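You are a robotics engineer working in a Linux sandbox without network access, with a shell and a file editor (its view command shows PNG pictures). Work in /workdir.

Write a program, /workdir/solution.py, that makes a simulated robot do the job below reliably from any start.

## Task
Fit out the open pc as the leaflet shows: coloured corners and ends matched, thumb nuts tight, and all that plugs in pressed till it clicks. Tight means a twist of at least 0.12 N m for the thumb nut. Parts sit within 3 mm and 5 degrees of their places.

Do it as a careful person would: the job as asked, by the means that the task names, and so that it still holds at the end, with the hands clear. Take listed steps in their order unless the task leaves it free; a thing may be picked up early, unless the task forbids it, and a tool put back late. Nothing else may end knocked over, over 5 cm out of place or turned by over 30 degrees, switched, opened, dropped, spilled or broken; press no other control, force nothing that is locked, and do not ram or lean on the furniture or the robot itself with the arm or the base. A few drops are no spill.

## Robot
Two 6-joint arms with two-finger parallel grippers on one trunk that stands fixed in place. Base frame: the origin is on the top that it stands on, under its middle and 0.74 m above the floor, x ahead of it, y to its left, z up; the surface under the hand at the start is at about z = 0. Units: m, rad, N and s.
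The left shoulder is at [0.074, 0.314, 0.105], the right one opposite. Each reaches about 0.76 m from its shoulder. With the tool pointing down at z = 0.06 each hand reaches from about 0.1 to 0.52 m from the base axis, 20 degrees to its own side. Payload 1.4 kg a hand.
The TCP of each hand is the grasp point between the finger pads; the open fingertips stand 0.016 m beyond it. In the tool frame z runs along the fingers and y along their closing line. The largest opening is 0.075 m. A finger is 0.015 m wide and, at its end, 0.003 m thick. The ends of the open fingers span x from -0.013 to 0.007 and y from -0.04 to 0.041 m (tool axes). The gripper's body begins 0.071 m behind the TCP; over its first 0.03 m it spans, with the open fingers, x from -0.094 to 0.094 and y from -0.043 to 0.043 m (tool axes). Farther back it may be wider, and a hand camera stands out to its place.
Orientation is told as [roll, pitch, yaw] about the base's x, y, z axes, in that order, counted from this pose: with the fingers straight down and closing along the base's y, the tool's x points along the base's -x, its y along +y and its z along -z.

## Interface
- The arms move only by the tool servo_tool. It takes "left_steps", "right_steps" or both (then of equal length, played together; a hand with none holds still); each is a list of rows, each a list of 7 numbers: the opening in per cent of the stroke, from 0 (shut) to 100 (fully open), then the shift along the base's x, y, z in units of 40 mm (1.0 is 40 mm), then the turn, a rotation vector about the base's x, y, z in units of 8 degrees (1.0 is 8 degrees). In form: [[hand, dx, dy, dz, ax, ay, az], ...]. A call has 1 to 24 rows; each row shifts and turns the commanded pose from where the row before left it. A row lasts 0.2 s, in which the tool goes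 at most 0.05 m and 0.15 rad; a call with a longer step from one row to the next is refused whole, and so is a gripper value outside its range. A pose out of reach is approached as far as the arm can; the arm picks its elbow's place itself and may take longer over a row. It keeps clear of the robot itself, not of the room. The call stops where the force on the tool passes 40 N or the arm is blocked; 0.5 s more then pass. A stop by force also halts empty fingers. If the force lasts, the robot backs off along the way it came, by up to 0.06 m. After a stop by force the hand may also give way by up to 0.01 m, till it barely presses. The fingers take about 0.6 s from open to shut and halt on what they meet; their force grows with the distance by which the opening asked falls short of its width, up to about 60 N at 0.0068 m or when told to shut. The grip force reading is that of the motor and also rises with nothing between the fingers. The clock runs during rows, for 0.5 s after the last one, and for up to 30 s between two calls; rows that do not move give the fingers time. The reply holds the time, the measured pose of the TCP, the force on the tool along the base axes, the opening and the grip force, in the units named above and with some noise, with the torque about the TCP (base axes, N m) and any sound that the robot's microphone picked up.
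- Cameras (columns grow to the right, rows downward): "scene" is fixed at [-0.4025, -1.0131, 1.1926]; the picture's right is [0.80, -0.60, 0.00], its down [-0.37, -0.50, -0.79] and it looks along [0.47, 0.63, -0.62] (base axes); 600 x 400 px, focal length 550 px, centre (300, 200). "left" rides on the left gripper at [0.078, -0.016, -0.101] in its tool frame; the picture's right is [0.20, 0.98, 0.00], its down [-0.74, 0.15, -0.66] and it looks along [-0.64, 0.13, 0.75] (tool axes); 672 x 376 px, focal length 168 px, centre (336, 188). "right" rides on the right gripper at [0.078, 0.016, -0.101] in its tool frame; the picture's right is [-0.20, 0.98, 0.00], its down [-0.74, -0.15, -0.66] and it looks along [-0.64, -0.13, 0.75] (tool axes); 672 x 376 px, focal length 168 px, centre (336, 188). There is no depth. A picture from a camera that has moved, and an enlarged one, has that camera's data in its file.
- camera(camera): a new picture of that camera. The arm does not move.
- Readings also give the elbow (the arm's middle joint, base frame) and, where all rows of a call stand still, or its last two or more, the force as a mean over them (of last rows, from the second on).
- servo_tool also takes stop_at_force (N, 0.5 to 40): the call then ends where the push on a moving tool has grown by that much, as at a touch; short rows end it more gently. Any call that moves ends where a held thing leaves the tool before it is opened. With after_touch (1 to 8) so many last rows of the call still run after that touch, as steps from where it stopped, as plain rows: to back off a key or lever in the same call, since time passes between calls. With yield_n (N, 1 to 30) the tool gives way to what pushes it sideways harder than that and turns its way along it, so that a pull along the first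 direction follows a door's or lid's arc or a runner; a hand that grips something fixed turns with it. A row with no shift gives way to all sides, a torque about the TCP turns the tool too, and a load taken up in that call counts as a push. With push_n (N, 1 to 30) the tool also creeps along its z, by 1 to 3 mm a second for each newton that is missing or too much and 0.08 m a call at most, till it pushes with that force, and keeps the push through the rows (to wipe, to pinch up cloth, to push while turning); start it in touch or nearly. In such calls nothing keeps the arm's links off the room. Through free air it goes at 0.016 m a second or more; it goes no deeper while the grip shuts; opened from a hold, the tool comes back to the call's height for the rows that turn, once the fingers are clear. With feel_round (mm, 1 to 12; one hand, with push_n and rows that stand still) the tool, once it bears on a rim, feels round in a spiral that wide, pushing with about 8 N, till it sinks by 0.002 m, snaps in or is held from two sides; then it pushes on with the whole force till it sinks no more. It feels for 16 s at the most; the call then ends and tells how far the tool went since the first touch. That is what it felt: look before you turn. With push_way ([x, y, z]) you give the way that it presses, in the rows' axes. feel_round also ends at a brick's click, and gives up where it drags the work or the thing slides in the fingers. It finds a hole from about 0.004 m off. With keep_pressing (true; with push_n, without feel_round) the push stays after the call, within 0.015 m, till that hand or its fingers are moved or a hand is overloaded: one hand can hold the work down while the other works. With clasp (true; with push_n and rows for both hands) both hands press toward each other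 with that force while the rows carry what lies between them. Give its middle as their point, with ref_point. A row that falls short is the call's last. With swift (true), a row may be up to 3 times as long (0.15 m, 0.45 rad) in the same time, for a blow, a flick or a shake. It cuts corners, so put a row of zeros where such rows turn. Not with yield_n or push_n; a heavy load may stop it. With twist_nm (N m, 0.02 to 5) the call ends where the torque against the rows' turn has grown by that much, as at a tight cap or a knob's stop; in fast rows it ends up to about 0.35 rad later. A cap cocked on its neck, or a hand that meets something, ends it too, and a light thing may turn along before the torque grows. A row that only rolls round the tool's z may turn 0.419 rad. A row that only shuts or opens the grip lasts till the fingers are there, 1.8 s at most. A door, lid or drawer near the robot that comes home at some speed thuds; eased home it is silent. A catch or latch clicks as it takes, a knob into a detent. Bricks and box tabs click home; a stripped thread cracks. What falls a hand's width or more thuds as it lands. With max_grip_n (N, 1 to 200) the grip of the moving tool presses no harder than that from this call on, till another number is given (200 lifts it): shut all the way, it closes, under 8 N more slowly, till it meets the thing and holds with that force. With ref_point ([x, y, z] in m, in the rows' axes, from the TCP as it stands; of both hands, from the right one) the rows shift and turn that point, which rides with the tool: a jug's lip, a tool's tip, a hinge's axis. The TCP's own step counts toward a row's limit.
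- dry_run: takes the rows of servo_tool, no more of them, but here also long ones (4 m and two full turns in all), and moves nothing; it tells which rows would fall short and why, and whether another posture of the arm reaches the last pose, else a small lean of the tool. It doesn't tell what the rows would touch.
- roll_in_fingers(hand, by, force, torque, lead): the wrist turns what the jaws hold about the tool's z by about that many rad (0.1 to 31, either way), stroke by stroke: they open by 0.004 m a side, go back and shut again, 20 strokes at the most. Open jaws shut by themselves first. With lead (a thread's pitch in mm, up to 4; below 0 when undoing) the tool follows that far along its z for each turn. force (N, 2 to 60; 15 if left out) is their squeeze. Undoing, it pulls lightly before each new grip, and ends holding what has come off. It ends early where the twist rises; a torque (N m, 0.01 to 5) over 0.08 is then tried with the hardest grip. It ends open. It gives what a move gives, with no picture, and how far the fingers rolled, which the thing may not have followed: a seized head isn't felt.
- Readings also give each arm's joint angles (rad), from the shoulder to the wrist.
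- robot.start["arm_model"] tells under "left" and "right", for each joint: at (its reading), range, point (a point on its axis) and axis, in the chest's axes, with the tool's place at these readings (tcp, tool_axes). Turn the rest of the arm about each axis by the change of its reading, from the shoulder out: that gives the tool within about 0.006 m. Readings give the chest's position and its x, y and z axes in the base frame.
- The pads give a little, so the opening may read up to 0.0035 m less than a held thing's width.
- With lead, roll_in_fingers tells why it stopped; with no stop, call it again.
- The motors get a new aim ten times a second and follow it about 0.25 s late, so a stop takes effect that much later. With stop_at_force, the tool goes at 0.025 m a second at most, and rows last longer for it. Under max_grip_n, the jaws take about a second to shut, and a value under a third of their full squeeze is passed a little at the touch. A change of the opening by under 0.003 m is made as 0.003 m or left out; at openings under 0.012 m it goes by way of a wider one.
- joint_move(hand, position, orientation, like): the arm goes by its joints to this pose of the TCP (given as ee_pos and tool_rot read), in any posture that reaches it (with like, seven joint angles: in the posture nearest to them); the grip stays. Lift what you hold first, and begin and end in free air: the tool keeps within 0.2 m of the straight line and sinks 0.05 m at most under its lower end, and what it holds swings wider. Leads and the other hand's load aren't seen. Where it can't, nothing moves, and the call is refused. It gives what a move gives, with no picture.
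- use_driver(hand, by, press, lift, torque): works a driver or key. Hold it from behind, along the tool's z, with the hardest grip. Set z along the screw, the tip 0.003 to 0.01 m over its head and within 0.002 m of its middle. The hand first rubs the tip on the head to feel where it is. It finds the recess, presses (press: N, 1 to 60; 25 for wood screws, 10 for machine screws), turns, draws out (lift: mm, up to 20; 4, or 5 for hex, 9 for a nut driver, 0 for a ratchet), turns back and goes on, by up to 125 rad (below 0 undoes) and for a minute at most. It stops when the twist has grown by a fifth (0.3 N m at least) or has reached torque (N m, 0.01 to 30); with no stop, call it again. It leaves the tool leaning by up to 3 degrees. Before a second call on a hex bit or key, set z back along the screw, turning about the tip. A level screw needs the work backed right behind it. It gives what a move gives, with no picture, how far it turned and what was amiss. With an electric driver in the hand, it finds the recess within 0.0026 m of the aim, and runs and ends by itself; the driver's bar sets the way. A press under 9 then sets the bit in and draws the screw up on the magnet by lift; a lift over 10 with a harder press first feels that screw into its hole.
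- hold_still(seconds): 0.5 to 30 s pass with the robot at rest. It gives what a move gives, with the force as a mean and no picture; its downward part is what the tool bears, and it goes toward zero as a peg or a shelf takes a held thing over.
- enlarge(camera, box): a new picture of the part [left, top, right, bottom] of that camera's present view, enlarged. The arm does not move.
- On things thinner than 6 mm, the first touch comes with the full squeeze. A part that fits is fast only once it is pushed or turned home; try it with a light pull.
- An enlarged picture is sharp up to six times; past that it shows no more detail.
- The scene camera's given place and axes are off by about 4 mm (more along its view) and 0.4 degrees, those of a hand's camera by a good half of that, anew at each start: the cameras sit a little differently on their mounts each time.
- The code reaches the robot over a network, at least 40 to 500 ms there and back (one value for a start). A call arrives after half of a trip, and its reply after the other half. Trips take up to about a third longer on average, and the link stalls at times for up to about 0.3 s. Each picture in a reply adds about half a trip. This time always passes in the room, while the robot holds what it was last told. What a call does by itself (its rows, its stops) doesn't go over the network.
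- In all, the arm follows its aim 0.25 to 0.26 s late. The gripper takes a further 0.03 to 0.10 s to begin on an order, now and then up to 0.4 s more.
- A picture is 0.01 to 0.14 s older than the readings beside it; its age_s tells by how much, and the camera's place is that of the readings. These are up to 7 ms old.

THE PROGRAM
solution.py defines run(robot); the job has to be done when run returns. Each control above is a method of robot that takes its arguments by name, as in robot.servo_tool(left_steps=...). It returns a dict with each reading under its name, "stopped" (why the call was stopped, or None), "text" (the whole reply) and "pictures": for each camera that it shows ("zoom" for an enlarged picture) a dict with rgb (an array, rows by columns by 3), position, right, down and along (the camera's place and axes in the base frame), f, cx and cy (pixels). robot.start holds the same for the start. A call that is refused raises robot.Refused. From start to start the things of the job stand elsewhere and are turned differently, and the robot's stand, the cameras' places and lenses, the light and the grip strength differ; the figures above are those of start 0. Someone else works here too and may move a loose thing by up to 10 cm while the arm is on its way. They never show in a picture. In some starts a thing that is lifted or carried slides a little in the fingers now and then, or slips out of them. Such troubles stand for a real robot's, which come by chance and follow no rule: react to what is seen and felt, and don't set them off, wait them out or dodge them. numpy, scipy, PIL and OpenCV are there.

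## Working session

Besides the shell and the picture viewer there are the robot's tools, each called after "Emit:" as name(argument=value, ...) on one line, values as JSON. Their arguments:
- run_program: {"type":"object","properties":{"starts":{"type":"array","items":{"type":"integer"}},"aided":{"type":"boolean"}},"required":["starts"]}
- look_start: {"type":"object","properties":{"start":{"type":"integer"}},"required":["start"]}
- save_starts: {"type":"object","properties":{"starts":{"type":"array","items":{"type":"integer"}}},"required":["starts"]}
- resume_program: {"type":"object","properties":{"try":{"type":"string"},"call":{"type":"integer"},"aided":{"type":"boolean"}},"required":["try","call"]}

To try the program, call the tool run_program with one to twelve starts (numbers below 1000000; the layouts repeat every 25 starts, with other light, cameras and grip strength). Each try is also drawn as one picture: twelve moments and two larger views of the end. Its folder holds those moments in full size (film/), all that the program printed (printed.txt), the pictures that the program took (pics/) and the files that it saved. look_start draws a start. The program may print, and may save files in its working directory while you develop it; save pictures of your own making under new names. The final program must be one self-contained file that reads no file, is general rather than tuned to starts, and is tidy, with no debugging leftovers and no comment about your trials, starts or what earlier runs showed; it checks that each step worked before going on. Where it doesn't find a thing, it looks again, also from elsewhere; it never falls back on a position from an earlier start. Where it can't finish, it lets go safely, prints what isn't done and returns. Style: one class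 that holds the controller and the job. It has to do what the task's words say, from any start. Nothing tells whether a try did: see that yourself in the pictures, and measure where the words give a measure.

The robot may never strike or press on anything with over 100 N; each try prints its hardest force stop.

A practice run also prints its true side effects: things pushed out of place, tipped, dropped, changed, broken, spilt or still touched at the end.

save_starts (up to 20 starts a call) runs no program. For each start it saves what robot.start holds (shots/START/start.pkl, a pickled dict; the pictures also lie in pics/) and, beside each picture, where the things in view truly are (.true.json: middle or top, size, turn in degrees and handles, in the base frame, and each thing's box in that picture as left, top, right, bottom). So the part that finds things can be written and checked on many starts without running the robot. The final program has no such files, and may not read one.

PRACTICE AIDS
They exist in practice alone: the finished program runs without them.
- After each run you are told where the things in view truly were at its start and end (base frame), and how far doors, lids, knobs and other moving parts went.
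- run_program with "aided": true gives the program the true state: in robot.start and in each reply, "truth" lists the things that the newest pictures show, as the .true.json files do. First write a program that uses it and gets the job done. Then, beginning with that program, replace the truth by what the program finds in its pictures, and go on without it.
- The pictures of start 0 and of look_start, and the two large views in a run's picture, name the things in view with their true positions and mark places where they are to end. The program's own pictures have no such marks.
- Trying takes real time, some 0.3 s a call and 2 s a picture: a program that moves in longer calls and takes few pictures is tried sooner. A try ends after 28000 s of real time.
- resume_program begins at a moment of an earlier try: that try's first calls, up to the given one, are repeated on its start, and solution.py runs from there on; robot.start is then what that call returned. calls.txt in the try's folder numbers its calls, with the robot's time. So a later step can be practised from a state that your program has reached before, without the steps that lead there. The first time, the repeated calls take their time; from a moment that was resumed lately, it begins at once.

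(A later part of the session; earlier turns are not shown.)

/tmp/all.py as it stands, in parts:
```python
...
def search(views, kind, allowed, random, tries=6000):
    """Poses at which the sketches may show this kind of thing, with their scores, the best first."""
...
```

View /tmp/b.png

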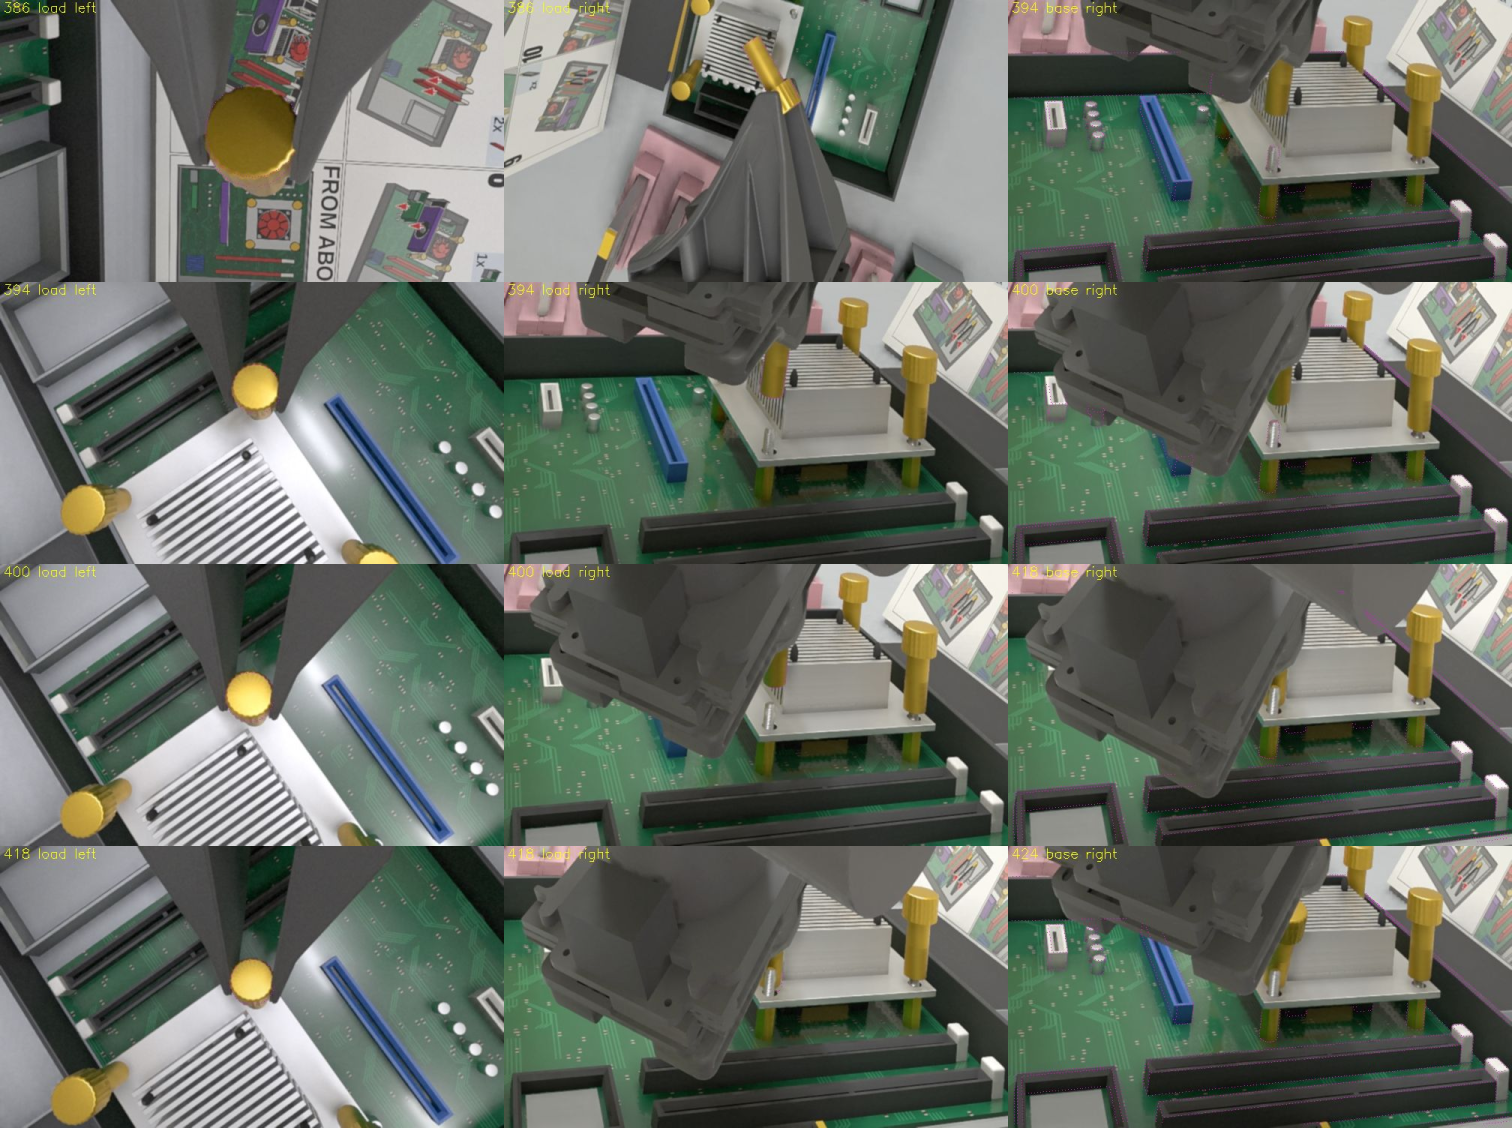

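```bash
cd /workdir && cat src/n_job.py; grep -v register runs/056_start81/log.txt | cut -c1-170 | sed -n '/== 2.0/,$p'
```

```text
    # ------------------------------------------------------------ the steps of the leaflet

    @property
    def mishaps(self):
        """What may go wrong in a step; a choice among no options at all shows as a ValueError or an IndexError."""
        return Trouble, self.robot.Refused, ValueError, IndexError

    def recover(self):
        """Eases both hands off whatever they touch and takes them clear."""
        self.chart()
        for arm in sorted(self.arms, key=lambda arm: bool(arm.load)):
            try:
                self.relax(arm)
                if not arm.load and arm.width < MM:
                    self.grip(arm, 2 * SLACK)
                tool = self.tool(arm)
                room = lambda shifts: self.room_for(arm, self.displaced(arm, tool, shifts))
                if self.room_for(arm, arm.joints[None])[0] < 0.02:
                    ways = HOVER * np.array([UP, -tool[:3, Z]])
                    self.withdraw(arm, ways[(room(ways / 3) + room(ways)).argmax()])
                self.anchor(arm)
                if arm.load:
                    arm.load.sure = False
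                else:
                    self.park(arm)
            except self.mishaps as trouble:
                print(f"While clearing the hands, {trouble}.")

    def persist(self, step, *arguments):
        """Repeats a step till it tells that it is done, and clears the hands after each setback."""
        self.setbacks = []
        for _ in range(6 * SETBACKS):
            if self.time > PATIENCE:
                break
            try:
                if step(*arguments):
                    return
            except Impasse:
                raise
            except self.mishaps as trouble:
                print(f"Trying again: {trouble}.")
                save(self, 'trouble')  #dbg
                isinstance(trouble, (ValueError, IndexError)) and print('CRASH', _tb.format_exc()[-1200:])  #dbg
                self.recover()
                self.setbacks.append(self.attempt)
                if len(self.setbacks) > SETBACKS:
                    raise Trouble(trouble) from None
        raise Trouble("it does not get on")

    def advance(self, kind, seat):
        """Does the next thing that brings a part of this kind into this seat; tells whether it is home."""
        if self.pc.astray:
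            self.look_for_pc()
        parts = [thing for thing in self.things if thing.kind and thing.kind.name == kind.name]
        for part in parts:
            if part.seat is not None and np.array_equal(part.seat, seat):
                return not kind.proud or self.tighten(part)
        for part in parts:
            if part.pose is None and (part.last is not None or all(p.pose is None or p.seat is not None for p in parts)):
                self.look_for(part)
        holder = next((arm for arm in self.arms if arm.load), None)
        if holder:
            self.feel_load(holder)
            plan = self.plan(holder.load.part, seat)
            plan.then() if plan.cost < np.inf else self.put_down(holder)
            return False
        loose = [part for part in parts if part.seat is None and part.pose is not None]
        if not loose:
            raise Trouble(f"no {kind.name} was found")
        strayed = [part for part in loose if self.in_pc(apply(part.pose, part.shape.middle)[None])[0]]
        part, plan = min(((part, self.plan(part, seat)) for part in strayed or loose), key=lambda pair: pair[1].cost)
        low = np.ptp(apply(part.pose, part.shape.skin)[:, Z]) < 0.03 or plan.cost == np.inf
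        aside = self.plan_shove(part) if low and plan.cost > 3 * REGRIP else plan
        if aside.cost + REGRIP < plan.cost:
            self.shove(aside.arm, part, aside.tool, aside.shift)
        elif plan.cost < np.inf:
            self.take(plan.arm, part, plan.grip)
        else:
            self.lose(part, "lies where no grip was found for it", doubted=True)
        return False

    def let_go(self):
        """Puts what is held down on the table, gently, and takes both hands away."""
        for arm in self.arms * 3:
            try:
                if arm.load:
                    self.put_down(arm)
            except self.mishaps as trouble:
                print(f"While letting go, {trouble}.")
                self.recover()
                self.setbacks.append(self.attempt)
        self.recover()

    def get_ready(self):
        """Finds the PC, learns the arms' errors on it and takes stock of the table."""
        views = [view for arm in self.arms for view in self.sweep(arm, (0.6, -0.1, -0.8))]
        self.pc.pose = self.find_pc(views)
        self.calibrate()
        self.take_stock(views)
        return True

    def work(self):
        """Does the job in the leaflet's order."""
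        steps = [(kind, seat) for kind in self.kinds for seat in kind.seats]
        try:
            self.wake()
            self.persist(self.get_ready)
            while steps:
                self.persist(self.advance, *steps[0])
                steps.pop(0)
            print("The PC is fitted out.")
        except self.mishaps as trouble:
            print(f"Stopped: {trouble}. Not fitted: {', '.join(kind.name for kind, _ in steps)}.")
        self.let_go()


def run(robot):
    Assembler(robot).work()
== 2.0 thumb nut
[129] plan thumb nut holds [15, 6] ends [0.5 0.8] cost 6.6 left hand_over
[129] plan thumb nut holds [0, 2] ends [0.5 0.8] cost 6.3 right hand_over
[129] plan thumb nut holds [0, 2] ends [0.5 0.8] cost 6.9 right hand_over
[129] plan thumb nut holds [0, 3] ends [0.5 0.8] cost 7.0 right hand_over
[135] inspect thumb nut found 0.55 merit 0.43 [-0.   0.1 -0.3 -1.5 -0.3  2.6] at [ 512.3 -278.6    7.1] rivals 0.18
[144] load thumb nut views 1 found 0.58 width 9.9 [ 0.2  0.9  0.5  1.2 -0.1 -0.5]
[144] plan thumb nut holds [1] ends [0.5 0.8] cost 5.5 right hand_over
[152] load thumb nut views 2 found 0.58 width 9.9 [ 0.1 -0.5 -0.2 -0.4 -0.1  0.3]
[157] offer found 0.73 [ 0.3 -0.  -0.3  0.9  0.2 -0.6]
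[160] offer found 0.73 [ 0.   0.  -0.1  0.4 -0.  -0.3]
[169] load thumb nut views 1 found 0.29 width 15.3 [ 0.   1.1  0.1 -1.1 -0.3 -0.2]
[169] plan thumb nut holds [1] ends [0.5 0.8] cost 0.6 left insert
[176] load thumb nut views 2 found 0.30 width 15.0 [ 0.3  0.2  0.1  1.  -0.  -1.4]
[182] load thumb nut views 2 found 0.35 width 15.0 [-0.5  0.2 -0.2  0.  -0.5 -0.2]
[192] touch aimed [0. 0.] 
[192]   seen [ 0.3  0.4 -0.  -1.3  0.5  8.8] height 8.8 F [-0.5  0.   2.9] rim
[194] load thumb nut views 2 found 0.34 width 15.0 [-1.   1.1 -0.4 -0.3  0.1  0.7]
[194]   seen [ 1.4  1.5 -0.  -2.5  1.5  9.2] height 9.3 F [-0.5  0.   2.9] 
[198] load thumb nut views 2 found 0.40 width 15.0 [-0.9  1.2 -0.3  0.1  0.1 -0.1]
[211] touch aimed [-1.  -0.4] 
[211]   seen [ 0.   0.4 -0.2 -0.4  0.1  8.4] height 8.5 F [-0.4 -0.3  3.7] rim
[213] load thumb nut views 2 found 0.42 width 15.0 [ 0.1 -0.4  0.1 -0.2 -0.1  0.2]
[213]   seen [-0.1 -0.  -0.2 -0.2  0.   9.3] height 9.3 F [-0.4 -0.3  3.7] rim
[217] load thumb nut views 2 found 0.35 width 15.0 [-0.5  1.1 -0.2  0.   0.1  0.1]
[225] touch aimed [-1.1 -0.4] 
[225]   seen [ 0.2  0.  -0.   1.  -0.4  8.6] height 8.7 F [0.1 0.1 2.7] rim
[227] load thumb nut views 2 found 0.41 width 15.0 [ 0.2 -0.8  0.1  0.  -0.1 -0.1]
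[227]   seen [-0.1 -0.7  0.   1.3 -1.1  9.8] height 9.9 F [0.1 0.1 2.7] rim
[231] load thumb nut views 2 found 0.34 width 15.0 [ 0.5  0.9  0.2 -0.5  0.1  0.7]
[244] touch aimed [0.2 0.4] 
[244]   seen [ 0.3  0.4 -0.1 -1.2 -0.2  8.1] height 8.1 F [ 0.7 -0.7  2.9] rim
[246] load thumb nut views 2 found 0.39 width 15.0 [-0.3 -1.2  0.   0.4 -0.1 -0.7]
[246]   seen [ 0.5 -0.8 -0.1 -1.  -0.4  9.5] height 9.6 F [ 0.7 -0.7  2.9] rim
[250] load thumb nut views 2 found 0.33 width 15.0 [-0.9  1.5 -0.3  0.   0.1  0.2]
[258] touch aimed [ 0.8 -0.4] 
[258]   seen [ 0.5  0.2  0.1 -0.5  0.7  8.2] height 8.2 F [-1.1 -0.3  3.3] rim
[260] load thumb nut views 2 found 0.44 width 15.0 [ 0.3 -1.1  0.1  0.1 -0.3 -0.3]
[260]   seen [ 0.2 -0.9  0.1 -0.2  0.3  9.1] height 9.2 F [-1.1 -0.3  3.3] rim
[264] load thumb nut views 2 found 0.34 width 15.0 [-0.8  0.8 -0.3  0.   0.3  0.1]
Trying again: the thumb nut does not go home.
[266] anchored [0. 0. 0. 0. 0. 0.] F [-0.4 -0.4  0.7]
[270] anchored [-0.1  0.  -0.   0.1  0.2 -0. ] F [ 0.1  0.2 -0.3]
[270] plan thumb nut holds [1] ends [0.7 1. ] cost 1.0 left insert
[274] load thumb nut views 2 found 0.40 width 15.0 [ 0.3 -6.9  0.2  0.5 -0.4 -0.9]
[274] shown thumb nut refused found 0.40 choice 0 1.00 0.26 0.63 0.23 0.38 0.22 0.30
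[274] plan thumb nut holds [1] ends [0.6 1. ] cost 1.5 left insert
[282] load thumb nut views 2 found 0.15 width 15.0 [ 0.1  1.6  0.   0.7 -0.1  0. ]
[285] load thumb nut views 2 found 0.15 width 15.0 [ 0.2  1.5  0.1  0.5 -0.1  0.2]
[299] touch aimed [-0.6 -0.4] 
[299]   seen [-0.2  0.8 -0.1 -1.6 -0.1 10.3] height 10.3 F [1.1 0.9 2.8] rim
[301] load thumb nut views 2 found 0.14 width 15.0 [ 0.1  2.5  0.   0.6 -0.2 -0.2]
[301]   seen [-0.5  0.6  0.3  0.1 -1.1  9.4] height 9.4 F [1.1 0.9 2.8] rim
Trying again: the thumb nut has shifted in the fingers.
[303] anchored [ 0.  -0.  -0.  -0.1 -0.1  0. ] F [-0.2 -0.8 -0.6]
[307] anchored [-0.1 -0.   0.   1.1  0.7  0.4] F [ 6.  -0.5  1.9]
[307] plan thumb nut holds [1] ends [0.8 1.1] cost 3.6 left insert
[315] load thumb nut views 2 found 0.39 width 15.0 [-1.2 -4.6 -0.6  1.   0.1 -0.6]
[322] load thumb nut views 2 found 0.31 width 15.0 [-0.   0.1 -0.   0.3  0.1 -0.2]
[333] touch aimed [-0.7 -0.3] 
[333]   seen [ 0.2  0.3 -0.   0.4  0.1 10.5] height 10.5 F [-0.8  0.6  3.7] rim
[335] load thumb nut views 2 found 0.24 width 15.0 [-0.1  0.8 -0.1  0.  -0.1  0.1]
[335]   seen [ 0.2  1.1 -0.2  0.8 -0.  11.5] height 11.6 F [-0.8  0.6  3.7] rim
[339] load thumb nut views 2 found 0.30 width 15.0 [ 0.1  0.4 -0.  -0.2 -0.1  0. ]
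[350] touch aimed [-0.6 -0.2] 
[350]   seen [ 0.2  0.3 -0.1 -0.3 -0.5 10.8] height 10.8 F [-1.1  1.3  3.1] rim
[352] load thumb nut views 2 found 0.30 width 15.0 [ 0.1  0.5 -0.  -0.  -0.1  0. ]
[352]   seen [-0.1  0.8  0.1 -1.6 -1.2 11.3] height 11.4 F [-1.1  1.3  3.1] rim
[356] load thumb nut views 2 found 0.36 width 15.0 [ 0.3  0.   0.1  0.  -0.   0. ]
[368] touch aimed [-0.6 -0.4] 
[368]   seen [0.9 0.2 0.4 0.3 0.4 4.2] height 4.3 F [-2.7  1.1  4.3] in
[370] load thumb nut views 2 found 0.33 width 15.6 [ 0.4  1.3  0.2 -0.7  0.3  0.7]
[370]   seen [ 0.4  1.6  0.7 -1.5 -0.5  4.3] height 4.4 F [-2.7  1.1  4.3] in
[371]    press 8 moved [-1.5 -3.  -1.8] F [-0.3  0.4  8.3]
[371] pressed 8 F [-0.3  0.4  8.3] silent
[376] seated thumb nut views 2 found 0.53 [ 0.2  1.4  0.1 -0.8  0.2  4.5]
== 2.1 thumb nut
[376] plan thumb nut holds [15, 6] ends [0.5 0.8] cost 4.0 left insert
[376] plan thumb nut holds [0, 2] ends [0.5 0.8] cost 6.8 right hand_over
[376] plan thumb nut holds [0, 3] ends [0.5 0.8] cost 7.1 right hand_over
[381] inspect thumb nut found 0.47 merit 0.32 [-1.   0.2 -0.3 -0.1  2.   0.9] at [184.   85.4   5.6] rivals 0.11
[389] load thumb nut views 1 found 0.34 width 15.3 [ 0.1 -0.7  0.1 -1.3 -0.3  0.9]
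[389] plan thumb nut holds [1] ends [0.5 0.8] cost 3.1 left insert
[392] NO WITNESS 400
[393] load thumb nut views 1 found 0.47 width 15.3 [ 0.   0.1  0.  -0.2 -0.1  0.2]
[398] load thumb nut views 2 found 0.47 width 15.3 [ 1.1 11.2  2.   0.3 -0.2 -0.3]
[398] shown thumb nut  found 0.48 choice 0 1.00 0.74 0.88 0.25 0.35 0.24 0.26 0.17
[398] plan thumb nut holds [1] ends [0.5 0.8] cost 1.6 left insert
[406] load thumb nut views 2 found 0.38 width 15.3 [ 0.  -0.5  0.  -0.3  0.1  0.7]
[410] load thumb nut views 2 found 0.35 width 15.3 [ 0.  -0.1  0.  -0.2  0.1  0.3]
[423] touch aimed [0. 0.] 
[423]   seen [-0.1 -0.4 -0.2  0.3 -0.6  7.9] height 7.9 F [-0.1 -2.5  3.8] rim
[425] load thumb nut views 2 found 0.35 width 15.3 [-0.   0.2 -0.   0.   0.1  0. ]
[425]   seen [ 0.  -0.7 -0.2  1.1  0.2  8.8] height 8.9 F [-0.1 -2.5  3.8] rim
[429] load thumb nut views 2 found 0.37 width 15.3 [ 0.  -0.4 -0.  -0.3 -0.1  0.3]
[441] touch aimed [-0.3 -0.2] 
[441]   seen [-0.2 -0.4 -0.3 -0.1 -0.5  7.5] height 7.5 F [-0.2  0.3  3.1] in
[443] load thumb nut views 2 found 0.39 width 15.3 [-0.  -0.1 -0.   0.   0.1  0.1]
[443]   seen [-0.1 -0.4 -0.4  0.   0.1  8.4] height 8.5 F [-0.2  0.3  3.1] rim
[447] load thumb nut views 2 found 0.39 width 15.3 [ 0.  -0.2  0.  -0.3 -0.   0.4]
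[457] touch aimed [-0.4 -0.1] 
[457]   seen [-0.2 -0.9  0.1  2.  -0.1  7.3] height 7.4 F [ 0.6 -1.2  4. ] in
[459] load thumb nut views 2 found 0.34 width 15.3 [-0.   0.4 -0.   0.2  0.  -0.2]
[459]   seen [-0.1 -1.3 -0.1  1.2  0.5  8.4] height 8.5 F [ 0.6 -1.2  4. ] rim
[463] load thumb nut views 2 found 0.39 width 15.3 [-0.  -0.2 -0.  -0.2 -0.   0.1]
[476] touch aimed [-0.3  0.7] 
[476]   seen [-0.5 -0.6 -0.2  1.3 -0.4  6.2] height 6.2 F [ 0.5 -2.8  3.4] in
[478] load thumb nut views 2 found 0.38 width 15.3 [-0.   0.3 -0.   0.2  0.  -0.2]
[478]   seen [-0.4 -1.  -0.3  0.9  0.1  8. ] height 8.1 F [ 0.5 -2.8  3.4] rim
[482] load thumb nut views 2 found 0.39 width 15.3 [ 0.  -0.1 -0.  -0.  -0.1  0. ]
[491] touch aimed [-2.1 -0.9] 
[491]   seen [-0.1  0.  -0.  -2.5  1.3 -2.5] height -2.5 F [ 1.2 -1.8  0.4] 
[493] load thumb nut views 2 found 0.48 width 15.3 [ 0.  -0.2  0.  -0.1  0.1  0.2]
[493]   seen [-0.   0.2  0.  -2.5  1.6 -2.2] height -2.2 F [ 1.2 -1.8  0.4] 
[497] load thumb nut views 2 found 0.35 width 15.3 [-0.  -0.1 -0.  -0.1  0.   0.1]
Trying again: the thumb nut does not go home.
[499] anchored [0. 0. 0. 0. 0. 0.] F [ 1.  -0.9  0.1]
[503] anchored [-0.1 -0.1 -0.2 -0.1  0.3  0.6] F [ 4.5 -8.6  1. ]
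[503] plan thumb nut holds [1] ends [0.5 1. ] cost 3.5 left insert
[508] load thumb nut views 2 found 0.42 width 15.3 [-0.9  1.1 -0.5  0.5 -0.2 -1.1]
[508] shown thumb nut refused found 0.44 choice 0 1.00 0.65 0.97 0.39 0.39 0.36 0.29 0.21
[508] plan thumb nut holds [1] ends [0.5 1. ] cost 5.2 left insert
FAILED thumb nut Budget('calls')
[513] load thumb nut views 1 found 0.36 width 15.3 [-0.1  0.2 -0.1  0.2 -0.1 -0.3]
[530] anchored [0. 0. 0. 0. 0. 0.] F [-0.9  0.4  0.1]
[533] anchored [0. 0. 0. 0. 0. 0.] F [-0.2  0.2  0.4]
[535] anchored [ 0.  -0.   0.  -0.  -0.1  0. ] F [ 0.4 -0.7  0.2]
[537] anchored [-0.  -0.  -0.  -0.1  0.1  0. ] F [-0.3 -0.1  0.5]
audit pct 50 90 99 [ 3.   9.  25.2  0.5  1.4  5.1]
RESULT 0.0:66 1.0:55 2.0:247/2 2.1:CAP calls 537 time 1037 cpu 54
```

```bash
cd /workdir && cat dev/sh.py | head -40; python3 dev/sh.py 056_start81 194 213 227 246 425 459 493
```

```text
import sys,glob,cv2,numpy as np
run=sorted(glob.glob('/workdir/runs/'+sys.argv[1]))[-1]; fs=sorted(glob.glob(run+'/v*.jpg'))
if len(sys.argv)>2:
    sel=[]
    for a in sys.argv[2:]:
        if '-' in a: lo,hi=map(int,a.split('-')); sel+=[f for f in fs if lo<=int(f.split('/v')[-1][:4])<=hi]
        elif a.isdigit(): sel+=[f for f in fs if int(f.split('/v')[-1][:4])==int(a)]
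        else: sel+=[f for f in fs if a in f.split('/')[-1]]
    fs=sel
ims=[cv2.imread(f) for f in fs[:12]]; c=1 if len(ims)==1 else 2 if len(ims)<=6 else 3
while len(ims)%c: ims.append(0*ims[0])
im=np.vstack([np.hstack(ims[i:i+c]) for i in range(0,len(ims),c)])
if c==3: im=cv2.resize(im,None,fx=.75,fy=.75,interpolation=cv2.INTER_AREA)
cv2.imwrite('/tmp/b.png',im); print(len(fs))
21
```

View /tmp/b.png

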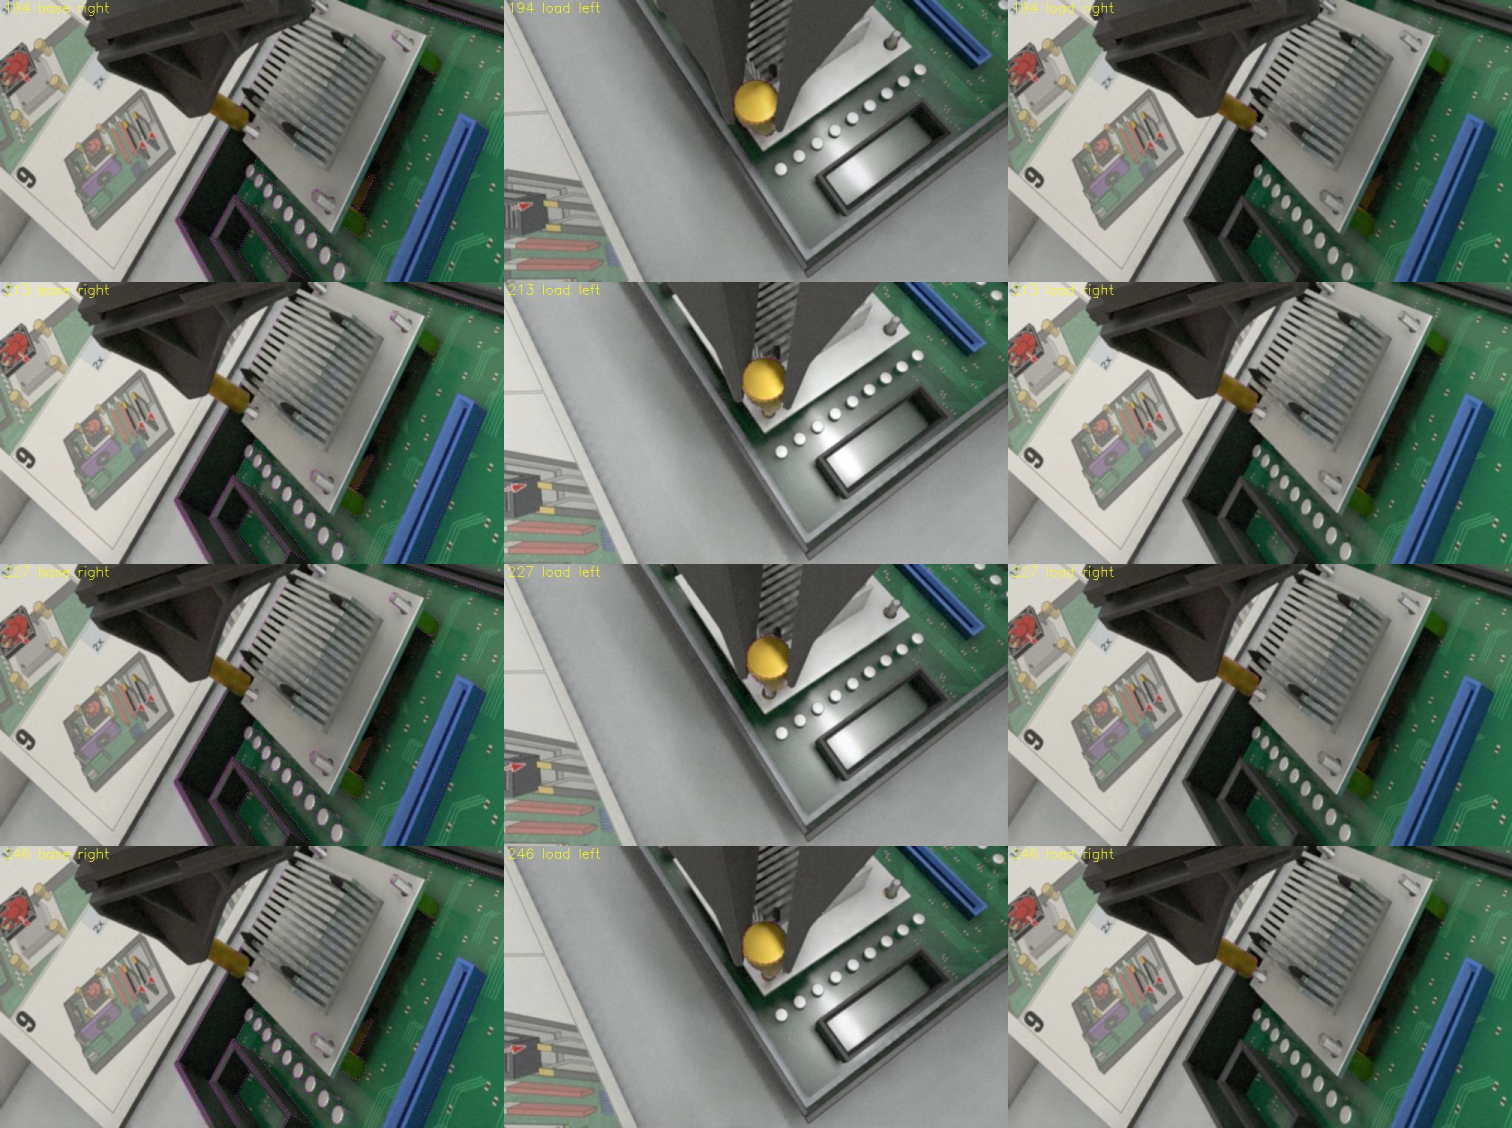

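```bash
cd /workdir && python3 - <<'E'
import cv2,numpy as np
r='runs/056_start81/'
fs=['v0425_load0','v0425_load1','v0478_load0','v0478_load1','v0493_load0','v0493_load1']
ims=[cv2.imread(r+f+'.jpg') for f in fs]
cv2.imwrite('/tmp/b.png',np.vstack([np.hstack(ims[i:i+2]) for i in (0,2,4)]))
E
grep -n "thumb nut" src/c_models.py; sed -n '/def thumb_nut/,/^def /p' src/c_models.py; grep -n -i "stud" src/*.py | cut -c1-200
```

```text
183:        kind("thumb nut", nut_shape(), ["yellow"], [(*stud, 29.8) for stud in STUDS],
src/c_models.py:5:STUDS = [(SOCKET[0] + 37.5 * i, SOCKET[1] + 37.5 * j) for i, j in SIGNS]
src/c_models.py:27:    for x, y in STUDS:
src/c_models.py:183:        kind("thumb nut", nut_shape(), ["yellow"], [(*stud, 29.8) for stud in STUDS],
src/m_hand.py:356:        """Screws a nut down on its stud; tells whether it is tight."""
```

View /tmp/b.png

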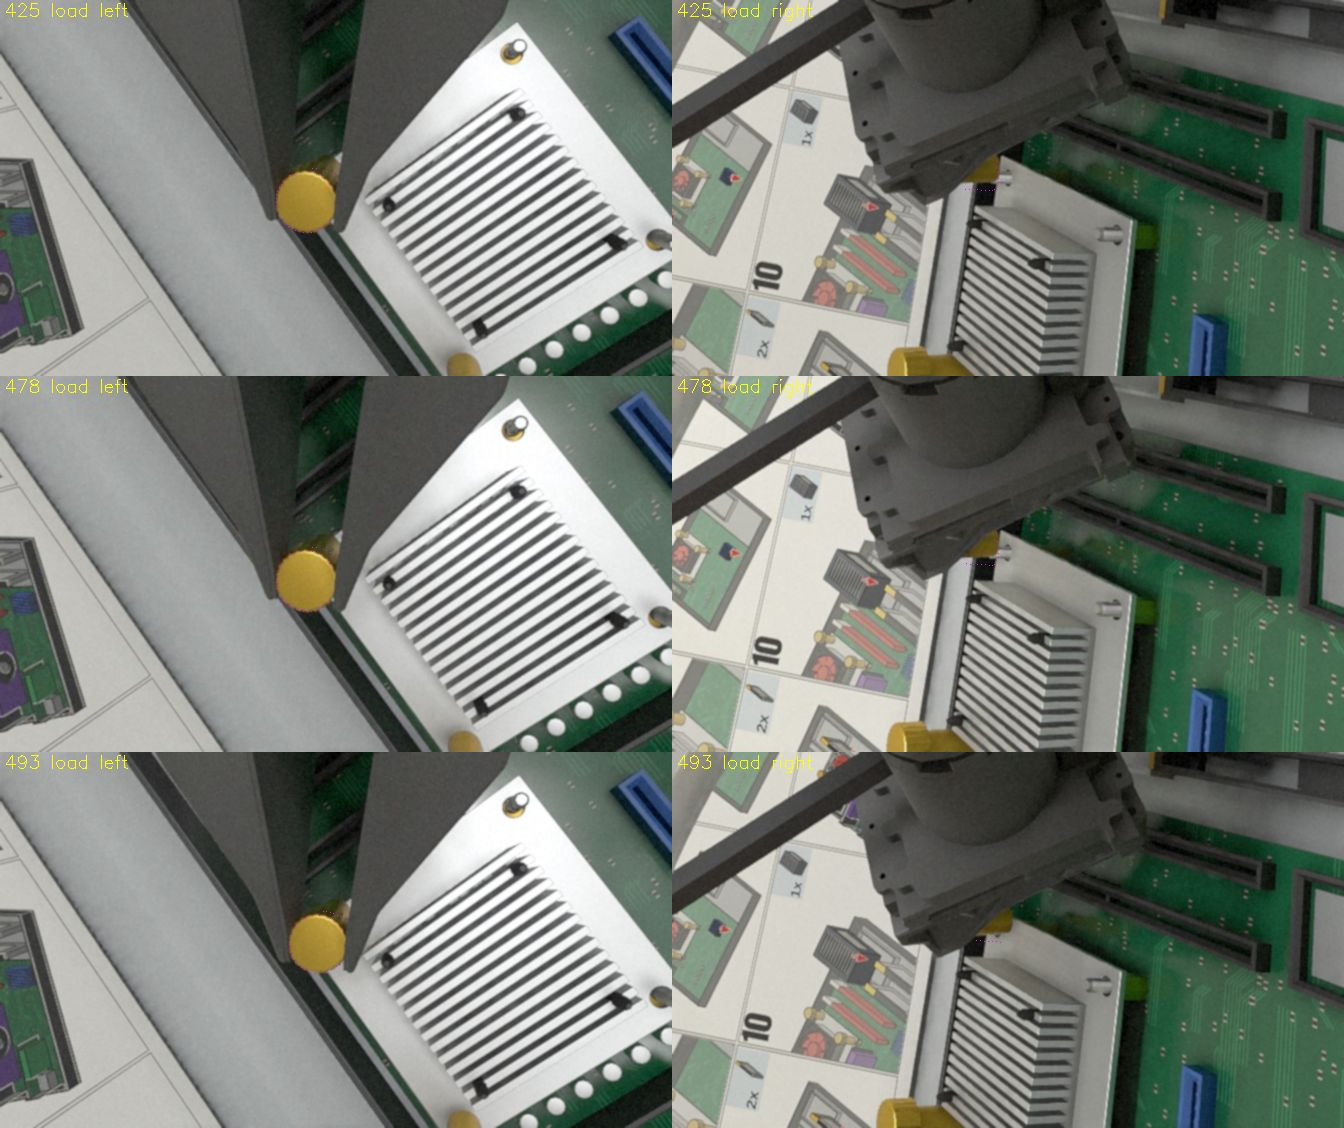

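```bash
cd /workdir && python3 - <<'E'
import re,glob,numpy as np
rows=[]
for f in sorted(glob.glob('runs/04[2-9]_*/log.txt')+glob.glob('runs/05*/log.txt')):
    L=open(f).read().split('\n'); cur=''; last=None; lf=None; st=None
    for l in L:
        if l.startswith('=='): cur=l
        if 'thumb nut' not in cur: continue
        m=re.search(r'load thumb nut views (\d) found ([\d.]+)',l)
        if m: lf=float(m[2])
        m=re.search(r'seen \[(.*?)\] height ([-\d.]+) F \[(.*?)\] ?(\w*)',l)
        if m: last=(float(m[2]),m[4],lf); st='ins'
        if 'tightened' in l: st='tight'; tl=l
        m=re.search(r'seated thumb nut views (\d) found ([\d.]+) \[(.*?)\]',l)
        if m:
            v=np.array(m[3].split(),float)
            rows.append((f[5:-8],cur[3:6],st,last,int(m[1]),float(m[2]),v, tl[-24:] if st=='tight' else ''))
ins=[r for r in rows if r[2]=='ins']; ti=[r for r in rows if r[2]=='tight']
print(len(ins),len(ti))
h=np.array([r[3][0] for r in ins]); s=np.array([r[6][5] for r in ins])
print('held h',np.percentile(h,[0,1,5,25,50,75,95,99,100]))
print('seated h',np.percentile(s,[0,1,5,25,50,75,95,99,100]))
for r in ins:
    if r[3][0]<3.2 or r[6][5]<3.2 or r[6][5]>5.6 or np.hypot(*r[6][:2])>4 or np.hypot(*r[6][3:5])>2: print(r)
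print('tight')
for r in ti:
    if abs(r[6][5])>1.2 or 'stops 2' not in r[7] or np.hypot(*r[6][:2])>4: print(r[0],r[1],r[4:])
E
sed -n 150,200p src/c_models.py
```

```text
131 254
held h [1.7  2.5  3.55 4.3  4.6  4.8  5.1  5.27 5.4 ]
seated h [0.5  3.5  4.05 4.35 4.5  4.6  4.8  5.1  5.3 ]
('045_start31', '2.1', 'ins', (1.7, 'in', 0.48), 2, 0.53, array([ 1. ,  0.7,  0.3,  0. , -0.1,  3.5]), '')
('046_start67', '2.0', 'ins', (5.2, 'in', 0.39), 2, 0.31, array([  1. ,  -6.7,  -0.1, -10.5,  -4.1,   5.1]), '')
('056_start77', '2.3', 'ins', (2.2, 'in', 0.21), 2, 0.3, array([-6.7, -2.7, -0.1, -1.2, -1.3,  0.5]), '')
tight
042_start20 2.1 (2, 0.43, array([ 0.5, -0.1, -0.4,  0. , -0. ,  4.1]), 'tened: left -0.1 stops 2')
042_start20 2.2 (2, 0.56, array([-0.2, -0.1,  0. ,  0. , -0.2,  4.4]), 'tened: left -0.8 stops 2')
042_start20 2.3 (2, 0.48, array([-0.1, -0.2,  0.1,  0.3,  0.5,  4.8]), 'tened: left -0.5 stops 2')
042_start21 2.1 (2, 0.51, array([-0.3, -0. ,  0.3, -0.1,  0.1,  4.5]), 'tened: left -0.1 stops 2')
042_start21 2.2 (2, 0.56, array([ 0.1, -0.1,  0.2,  0.3, -0.2,  4.5]), 'tened: left -0.4 stops 2')
042_start21 2.3 (2, 0.49, array([ 0.1,  0.3, -0.2,  0. ,  0.3,  4.4]), 'tened: left -0.4 stops 2')
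042_start21 2.3 (1, 0.46, array([-1.1, -1.2, -0. ,  0.2, -0.2, -1.7]), 'tened: left -0.5 stops 2')
042_start22 2.1 (2, 0.47, array([-0.3,  0.2, -0.3, -0.3,  0.2,  4.5]), 'tened: left -0.2 stops 2')
042_start22 2.2 (2, 0.22, array([ -6.8,   1.4,   0.5,  -4.3,  -4. , -15.7]), 'tened: left -0.4 stops 2')
042_start22 2.2 (2, 0.57, array([ 0. ,  0.3, -0.1, -0.2,  0.1,  4.4]), 'tened: left -0.4 stops 2')
042_start22 2.3 (2, 0.55, array([-0.3, -0. , -0.3, -0.2, -0.4,  4.6]), 'tened: left -0.5 stops 2')
042_start23 2.1 (2, 0.14, array([  0.3,  -7.2,   0.1,  20.7,  10.7, -31.9]), 'tened: left -0.5 stops 2')
042_start23 2.2 (2, 0.49, array([0.3, 0.3, 0.2, 0.3, 0.2, 4. ]), 'tened: left -0.5 stops 2')
042_start24 2.1 (2, 0.48, array([-0.8,  0.4,  0.2, -0.8,  0. ,  4.4]), 'tened: left -0.0 stops 2')
042_start24 2.2 (2, 0.3, array([  0.5,  -0.4,   0. , -15. ,   2.9, -17.9]), 'tened: left -0.5 stops 2')
042_start24 2.2 (2, 0.53, array([-0.1, -0.4, -0.1,  0.1, -0. ,  4.6]), 'tened: left -0.5 stops 2')
042_start24 2.3 (2, 0.5, array([ 0.2,  0.3, -0.4, -0. , -0. ,  4.5]), 'tened: left -0.3 stops 2')
042_start27 2.1 (2, 0.1, array([  0.8,   7.6,   0.4,  11.1,  10.6, -28.9]), 'tened: left -0.2 stops 2')
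042_start27 2.2 (2, 0.42, array([ 0.2, -0. , -0.1,  0.3,  0.2,  4.2]), 'tened: left -0.2 stops 2')
042_start30 2.1 (2, 0.02, array([-13.6,  -8.4,   0.2,  -0.8,  -2.1,   0.3]), 'tened: left -0.5 stops 2')
042_start30 2.1 (2, 0.49, array([-0. ,  0.7, -0.5, -0.7,  0.6,  4.3]), 'tened: left -0.5 stops 2')
042_start32 2.1 (2, 0.48, array([-0.6, -0.1,  0.2, -0.1,  0.1,  4.6]), 'tened: left -0.5 stops 2')
042_start32 2.2 (2, 0.49, array([-0.1, -0.3,  0.5,  0. , -0.2,  4.4]), 'tened: left -0.3 stops 2')
042_start32 2.3 (2, 0.57, array([-0.1,  0.3, -0.1,  0.1,  0.1,  4.6]), 'tened: left -0.5 stops 2')
042_start35 2.1 (2, 0.48, array([-0.4,  0. , -0.2, -0.2,  0.1,  4.5]), 'tened: left -0.3 stops 2')
042_start35 2.2 (2, 0.58, array([ 0.1,  0.1,  0. ,  0.1, -0.2,  4.4]), 'tened: left -0.4 stops 2')
042_start35 2.3 (2, 0.54, array([-0.3,  0.4,  0. , -0. ,  0. ,  4.4]), 'tened: left -0.4 stops 2')
042_start36 2.1 (2, 0.1, array([ -3.2, -13.8,   0.2, -16.5,  14.4,  -2. ]), 'tened: left -0.1 stops 2')
042_start36 2.2 (2, 0.4, array([ 0.4, -0.4,  0.2,  0.1,  0.4,  4.5]), 'tened: left -0.1 stops 2')
042_start43 2.1 (2, 0.45, array([ 0.9,  0.6, -0.1,  0.1,  0.4,  4.4]), 'tened: left -0.1 stops 2')
042_start43 2.2 (2, 0.47, array([-0.1,  0. , -0. , -0.1, -0.2,  4.4]), 'tened: left -0.4 stops 2')
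042_start43 2.3 (2, 0.47, array([-0.3,  0.1,  0.3,  0.1, -0. ,  4.3]), 'tened: left -0.5 stops 2')
042_start44 2.1 (2, 0.44, array([-0.4,  0.1,  0.2, -0.2, -0. ,  4.6]), 'tened: left -0.4 stops 2')
042_start44 2.2 (2, 0.47, array([ 0.5,  0.4, -0.1, -0.3,  0.4,  4.3]), 'tened: left -0.3 stops 2')
042_start44 2.3 (2, 0.47, array([ 1.5,  0.1, -0. ,  0. ,  0.1,  4.4]), 'tened: left -0.6 stops 2')
043_start25 2.1 (2, 0.47, array([ 0.6, -0.2,  0.3,  0.2, -0.2,  4.7]), 'tened: left -0.1 stops 2')
043_start25 2.2 (2, 0.46, array([ 0.2,  0.9, -0.4, -0.4,  0.3,  4.4]), 'tened: left -0.2 stops 2')
043_start25 2.3 (2, 0.5, array([ 0.4,  0. , -0.4, -0. ,  0.3,  4.2]), 'tened: left -0.5 stops 2')
043_start26 2.1 (2, 0.54, array([-0. ,  0.7, -0.2, -0.5,  0.2,  4.6]), 'htened: left 0.2 stops 2')
043_start26 2.2 (2, 0.53, array([ 0. , -0.2, -0. ,  0. , -0.1,  4.4]), 'tened: left -0.3 stops 2')
043_start26 2.3 (2, 0.58, array([-0.2, -0.2,  0.3,  0.1, -0.1,  4.4]), 'tened: left -0.5 stops 2')
043_start28 2.1 (2, 0.32, array([-0. , -0. ,  0.1, -0. , -0.1,  4.7]), 'tened: left -0.1 stops 2')
043_start28 2.2 (2, 0.52, array([-0. ,  0. ,  0.3, -0. , -0.2,  4.3]), 'tened: left -0.2 stops 2')
043_start28 2.3 (2, 0.55, array([-0.4,  0.6,  0.5, -0. , -0. ,  4.5]), 'tened: left -0.6 stops 2')
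043_start29 2.1 (2, 0.48, array([-0.5,  0. , -0. , -0.1,  0.1,  4.5]), 'tened: left -0.6 stops 2')
043_start29 2.2 (2, 0.52, array([-0.2,  0.5,  0.1,  0. , -0.2,  4.5]), 'tened: left -0.3 stops 2')
043_start29 2.3 (2, 0.57, array([-0.7,  0. , -0.1, -0.1, -0.3,  4.4]), 'tened: left -0.4 stops 2')
043_start31 2.2 (2, 0.54, array([-0. ,  0.2,  0.2, -0.1, -0.2,  4.3]), 'tened: left -0.2 stops 2')
043_start31 2.3 (2, 0.52, array([-0.2, -0.1, -0.4, -0.2, -0.1,  4.3]), 'tened: left -0.6 stops 2')
043_start33 2.1 (2, 0.38, array([-0.4,  0.4,  0.2, -0.4,  0.1,  4.5]), 'tened: left -0.6 stops 2')
043_start33 2.2 (2, 0.57, array([-0.1, -0.3,  0.2,  0.2, -0.2,  4.4]), 'tened: left -0.3 stops 2')
043_start33 2.3 (2, 0.58, array([-0.2, -0.2, -0.1,  0.1,  0. ,  4.5]), 'tened: left -0.5 stops 2')
043_start34 2.1 (2, 0.36, array([ 0.1, -0.8,  0.3,  0.5, -0.4,  4.7]), 'tened: left -0.3 stops 2')
043_start34 2.2 (2, 0.45, array([-0.9, -0.3, -0.3,  0.2, -0. ,  4.7]), 'tened: left -0.2 stops 2')
043_start34 2.3 (2, 0.43, array([ 0.4, -0. ,  0.2, -0.2, -0.3,  4.8]), 'tened: left -0.2 stops 2')
043_start37 2.1 (2, 0.47, array([ 0.7, -0. , -0. ,  0.1,  0. ,  4.4]), 'tened: left -0.5 stops 2')
043_start37 2.2 (2, 0.52, array([-0.1, -0. ,  0.1,  0.2, -0.2,  4.4]), 'tened: left -0.5 stops 2')
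043_start37 2.3 (2, 0.54, array([0.1, 0.2, 0.1, 0.3, 0.1, 4.7]), 'tened: left -0.5 stops 2')
043_start38 2.1 (2, 0.41, array([ 0.6,  0.2,  0.4, -0.1, -0. ,  4.5]), 'tened: left -0.3 stops 2')
043_start38 2.2 (2, 0.51, array([ 0. ,  0.1, -0. , -0.1,  0.1,  4.4]), 'tened: left -0.4 stops 2')
043_start38 2.3 (2, 0.52, array([ 0. ,  0.4, -0.1, -0. ,  0.3,  4.4]), 'tened: left -0.5 stops 2')
043_start39 2.1 (2, 0.45, array([-0.2, -0.7,  0.1,  0.1, -0.3,  4.6]), 'htened: left 0.3 stops 2')
043_start39 2.2 (2, 0.43, array([ 0.6,  0.8, -0.2, -0.4,  0.3,  4.7]), 'tened: left -0.3 stops 2')
043_start39 2.3 (2, 0.48, array([ 0.5,  0.1, -0.4,  0.2, -0.6,  5. ]), 'tened: left -0.2 stops 2')
043_start40 2.1 (2, 0.52, array([-0.3,  0.3, -0.2, -0.3,  0.1,  4.5]), 'tened: left -0.4 stops 2')
043_start40 2.2 (2, 0.46, array([ 0.1,  0.1,  0.4,  0.1, -0.1,  4.6]), 'tened: left -0.4 stops 2')
043_start41 2.1 (2, 0.31, array([-0.2, -0.3,  0.1,  0.3, -0.5,  4.7]), 'tened: left -0.1 stops 2')
043_start41 2.2 (2, 0.37, array([-0.5,  0.3, -0.1, -0.3,  0.3,  4.8]), 'tened: left -0.1 stops 2')
043_start41 2.3 (2, 0.47, array([-0.1,  0.8, -0.1, -0. ,  0.1,  4.5]), 'tened: left -0.1 stops 2')
046_start71 2.2 (2, 0.39, array([ 0.4,  0.4, -0.1,  1.1,  1.2, -1.4]), 'tened: left -0.5 stops 2')
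047_start84 2.2 (2, 0.45, array([ 0. ,  0.2, -0.1,  1.1,  0.5, -1.3]), 'tened: left -0.7 stops 2')
    marks are the paints by which it is spotted, doubles the quarter turns after which it looks much
    the same, heights those of what it may rest on and rests its leans about y there. It enters its
    seats in the PC, or on another part as its base, over entry mm, in any of symmetry turns, and is
    pressed with up to force N; a nut then stands proud mm over its seat. It jams where it enters
    more than snug mm off along its x. One that stands can be set down."""
    turns = pose(spin(Z, np.arange(symmetry) * 2 * math.pi / symmetry))
    usual = spin(Y, np.array(rests) * DEG)
    return Record(name=name, shape=shape, marks=marks, seats=np.array(seats) * MM, entry=entry * MM, turns=turns,
                  skin=skin(shape.solids, 5 * MM), grips=grips_of(shape, sites, turns), doubles=doubles, heights=heights,
                  rests=usual, usual=usual, leans=int(any(rests)), stands=stands, base=base,
                  force=force, clicks=clicks, proud=proud * MM, snug=snug * MM, slant=(12 if proud else 4) * DEG,
                  round=symmetry > 4)


def tumbled(kind):
    """The same kind of thing after a fall: it may lie on any side, and in the PC as well."""
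    sides = np.r_[kind.rests, spin(Y, np.array([0, 90, -90, 180]) * DEG), spin(X, np.array([90, -90]) * DEG)]
    return kind if kind.leans > 1 else Record(**{**vars(kind), "rests": sides, "leans": 2, "heights": (0, 0, 8, 12, 20, 30)})


@functools.lru_cache(1)
def part_kinds():
    """The parts in the leaflet's order."""
    return [
        kind("processor", processor_shape(), ["yellow"], [(*SOCKET, 19)],
             [site(0, 0, 0.8, axis, 37.6, depth) for axis in (X, Y) for depth in (2.5, 4.5)]
             + [site(x, y, 2.4, Z, 4.7, 4, 2) for x, y in ((11, 0), (-11, 0), (0, 11), (0, -11))],
             entry=3, doubles=(1, 2, 3), heights=(20,), stands=True),
        kind("large heat sink", large_sink_shape(), ["metal"], [(*SOCKET, 24)],
             [site(0, 0, 18, axis, 56, 7) for axis in (X, Y)] + [site(0, 0, 1.3, axis, 34, 0.5, 6) for axis in (X, Y)]
             + [site(x, y, 4.2, Z, 3, 5, 4) for x, y in ((38, 0), (0, 38))]
             + [site(0, 16, 20, X, 56, 7, 1), site(16, 0, 20, Y, 56, 7, 1)],
             entry=14, symmetry=2, doubles=(1,), heights=(0,), stands=True),
        kind("thumb nut", nut_shape(), ["yellow"], [(*stud, 29.8) for stud in STUDS],
             [site(0, 0, 32, Y, 16.6, 4.5), site(0, 0, 8, Y, 10.8, 3.5), site(0, 0, 14, Y, 10.8, 3.5)],
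             entry=10.5, symmetry=8, doubles=(2,), heights=(0, 0, 8), rests=(83.6,), force=2, proud=4.2),
        kind("red cooler fan", cooler_fan_shape(), ["red"], [(*SOCKET, 51.6)],
             [site(0, 0, 8, Y, 56, 4), site(-19, 0, 8, Y, 56, 4, 1), site(19, 0, 8, Y, 56, 4, 1), site(21, 21, 7.5, Z, 15, 6, 2)],
             entry=7, symmetry=4, stands=True, base="large heat sink", force=FIRM, clicks=True),
        kind("small heat sink", small_sink_shape(), ["blue"], [(-78.2, -33.9, 13)],
             [site(0, 0, 13, axis, 30, 5) for axis in (X, Y)] + [site(x, 0, 15, Y, 30, 4, 1) for x in (-9, 9)]
             + [site(0, y, 15, X, 30, 4, 1) for y in (-9, 9)] + [site(0, 0, 10, Z, 20, 4, 2)],
             entry=5.2, symmetry=2, doubles=(1,), stands=True, force=FIRM, clicks=True),
        kind("case fan", case_fan_shape(), ["black"], [(50.1, 122.8, 12)],
             [site(0, 0, 44, X, 56, 8)] + [site(x, 0, 47, Y, 15, 9) for x in (0, 20)] + [site(20, 0, 14, Y, 15, 6)]
             + [site(0, 0, z, X, 56, 4, 0.5) for z in (10, 28, 46)] + [site(x, 0, 28, Z, 56, 4, 0.5) for x in (0, 18)],
             entry=16, symmetry=2, heights=(8,), force=12),
        kind("memory module", memory_shape(), ["red"], [(22.05, y, 13.5) for y in (-20.5, -46.4)],
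             [site(x, 0, 26, Y, 6.6, 8) for x in (0, -20, 20, -48, 48)]
             + [site(x, 0, 17.75, Z, 35.5, 3, 1) for x in (0, -30, 30, -55, 55)],
             entry=6.5, doubles=(2,), heights=(11,), force=FIRM, clicks=True, snug=0.65),
```

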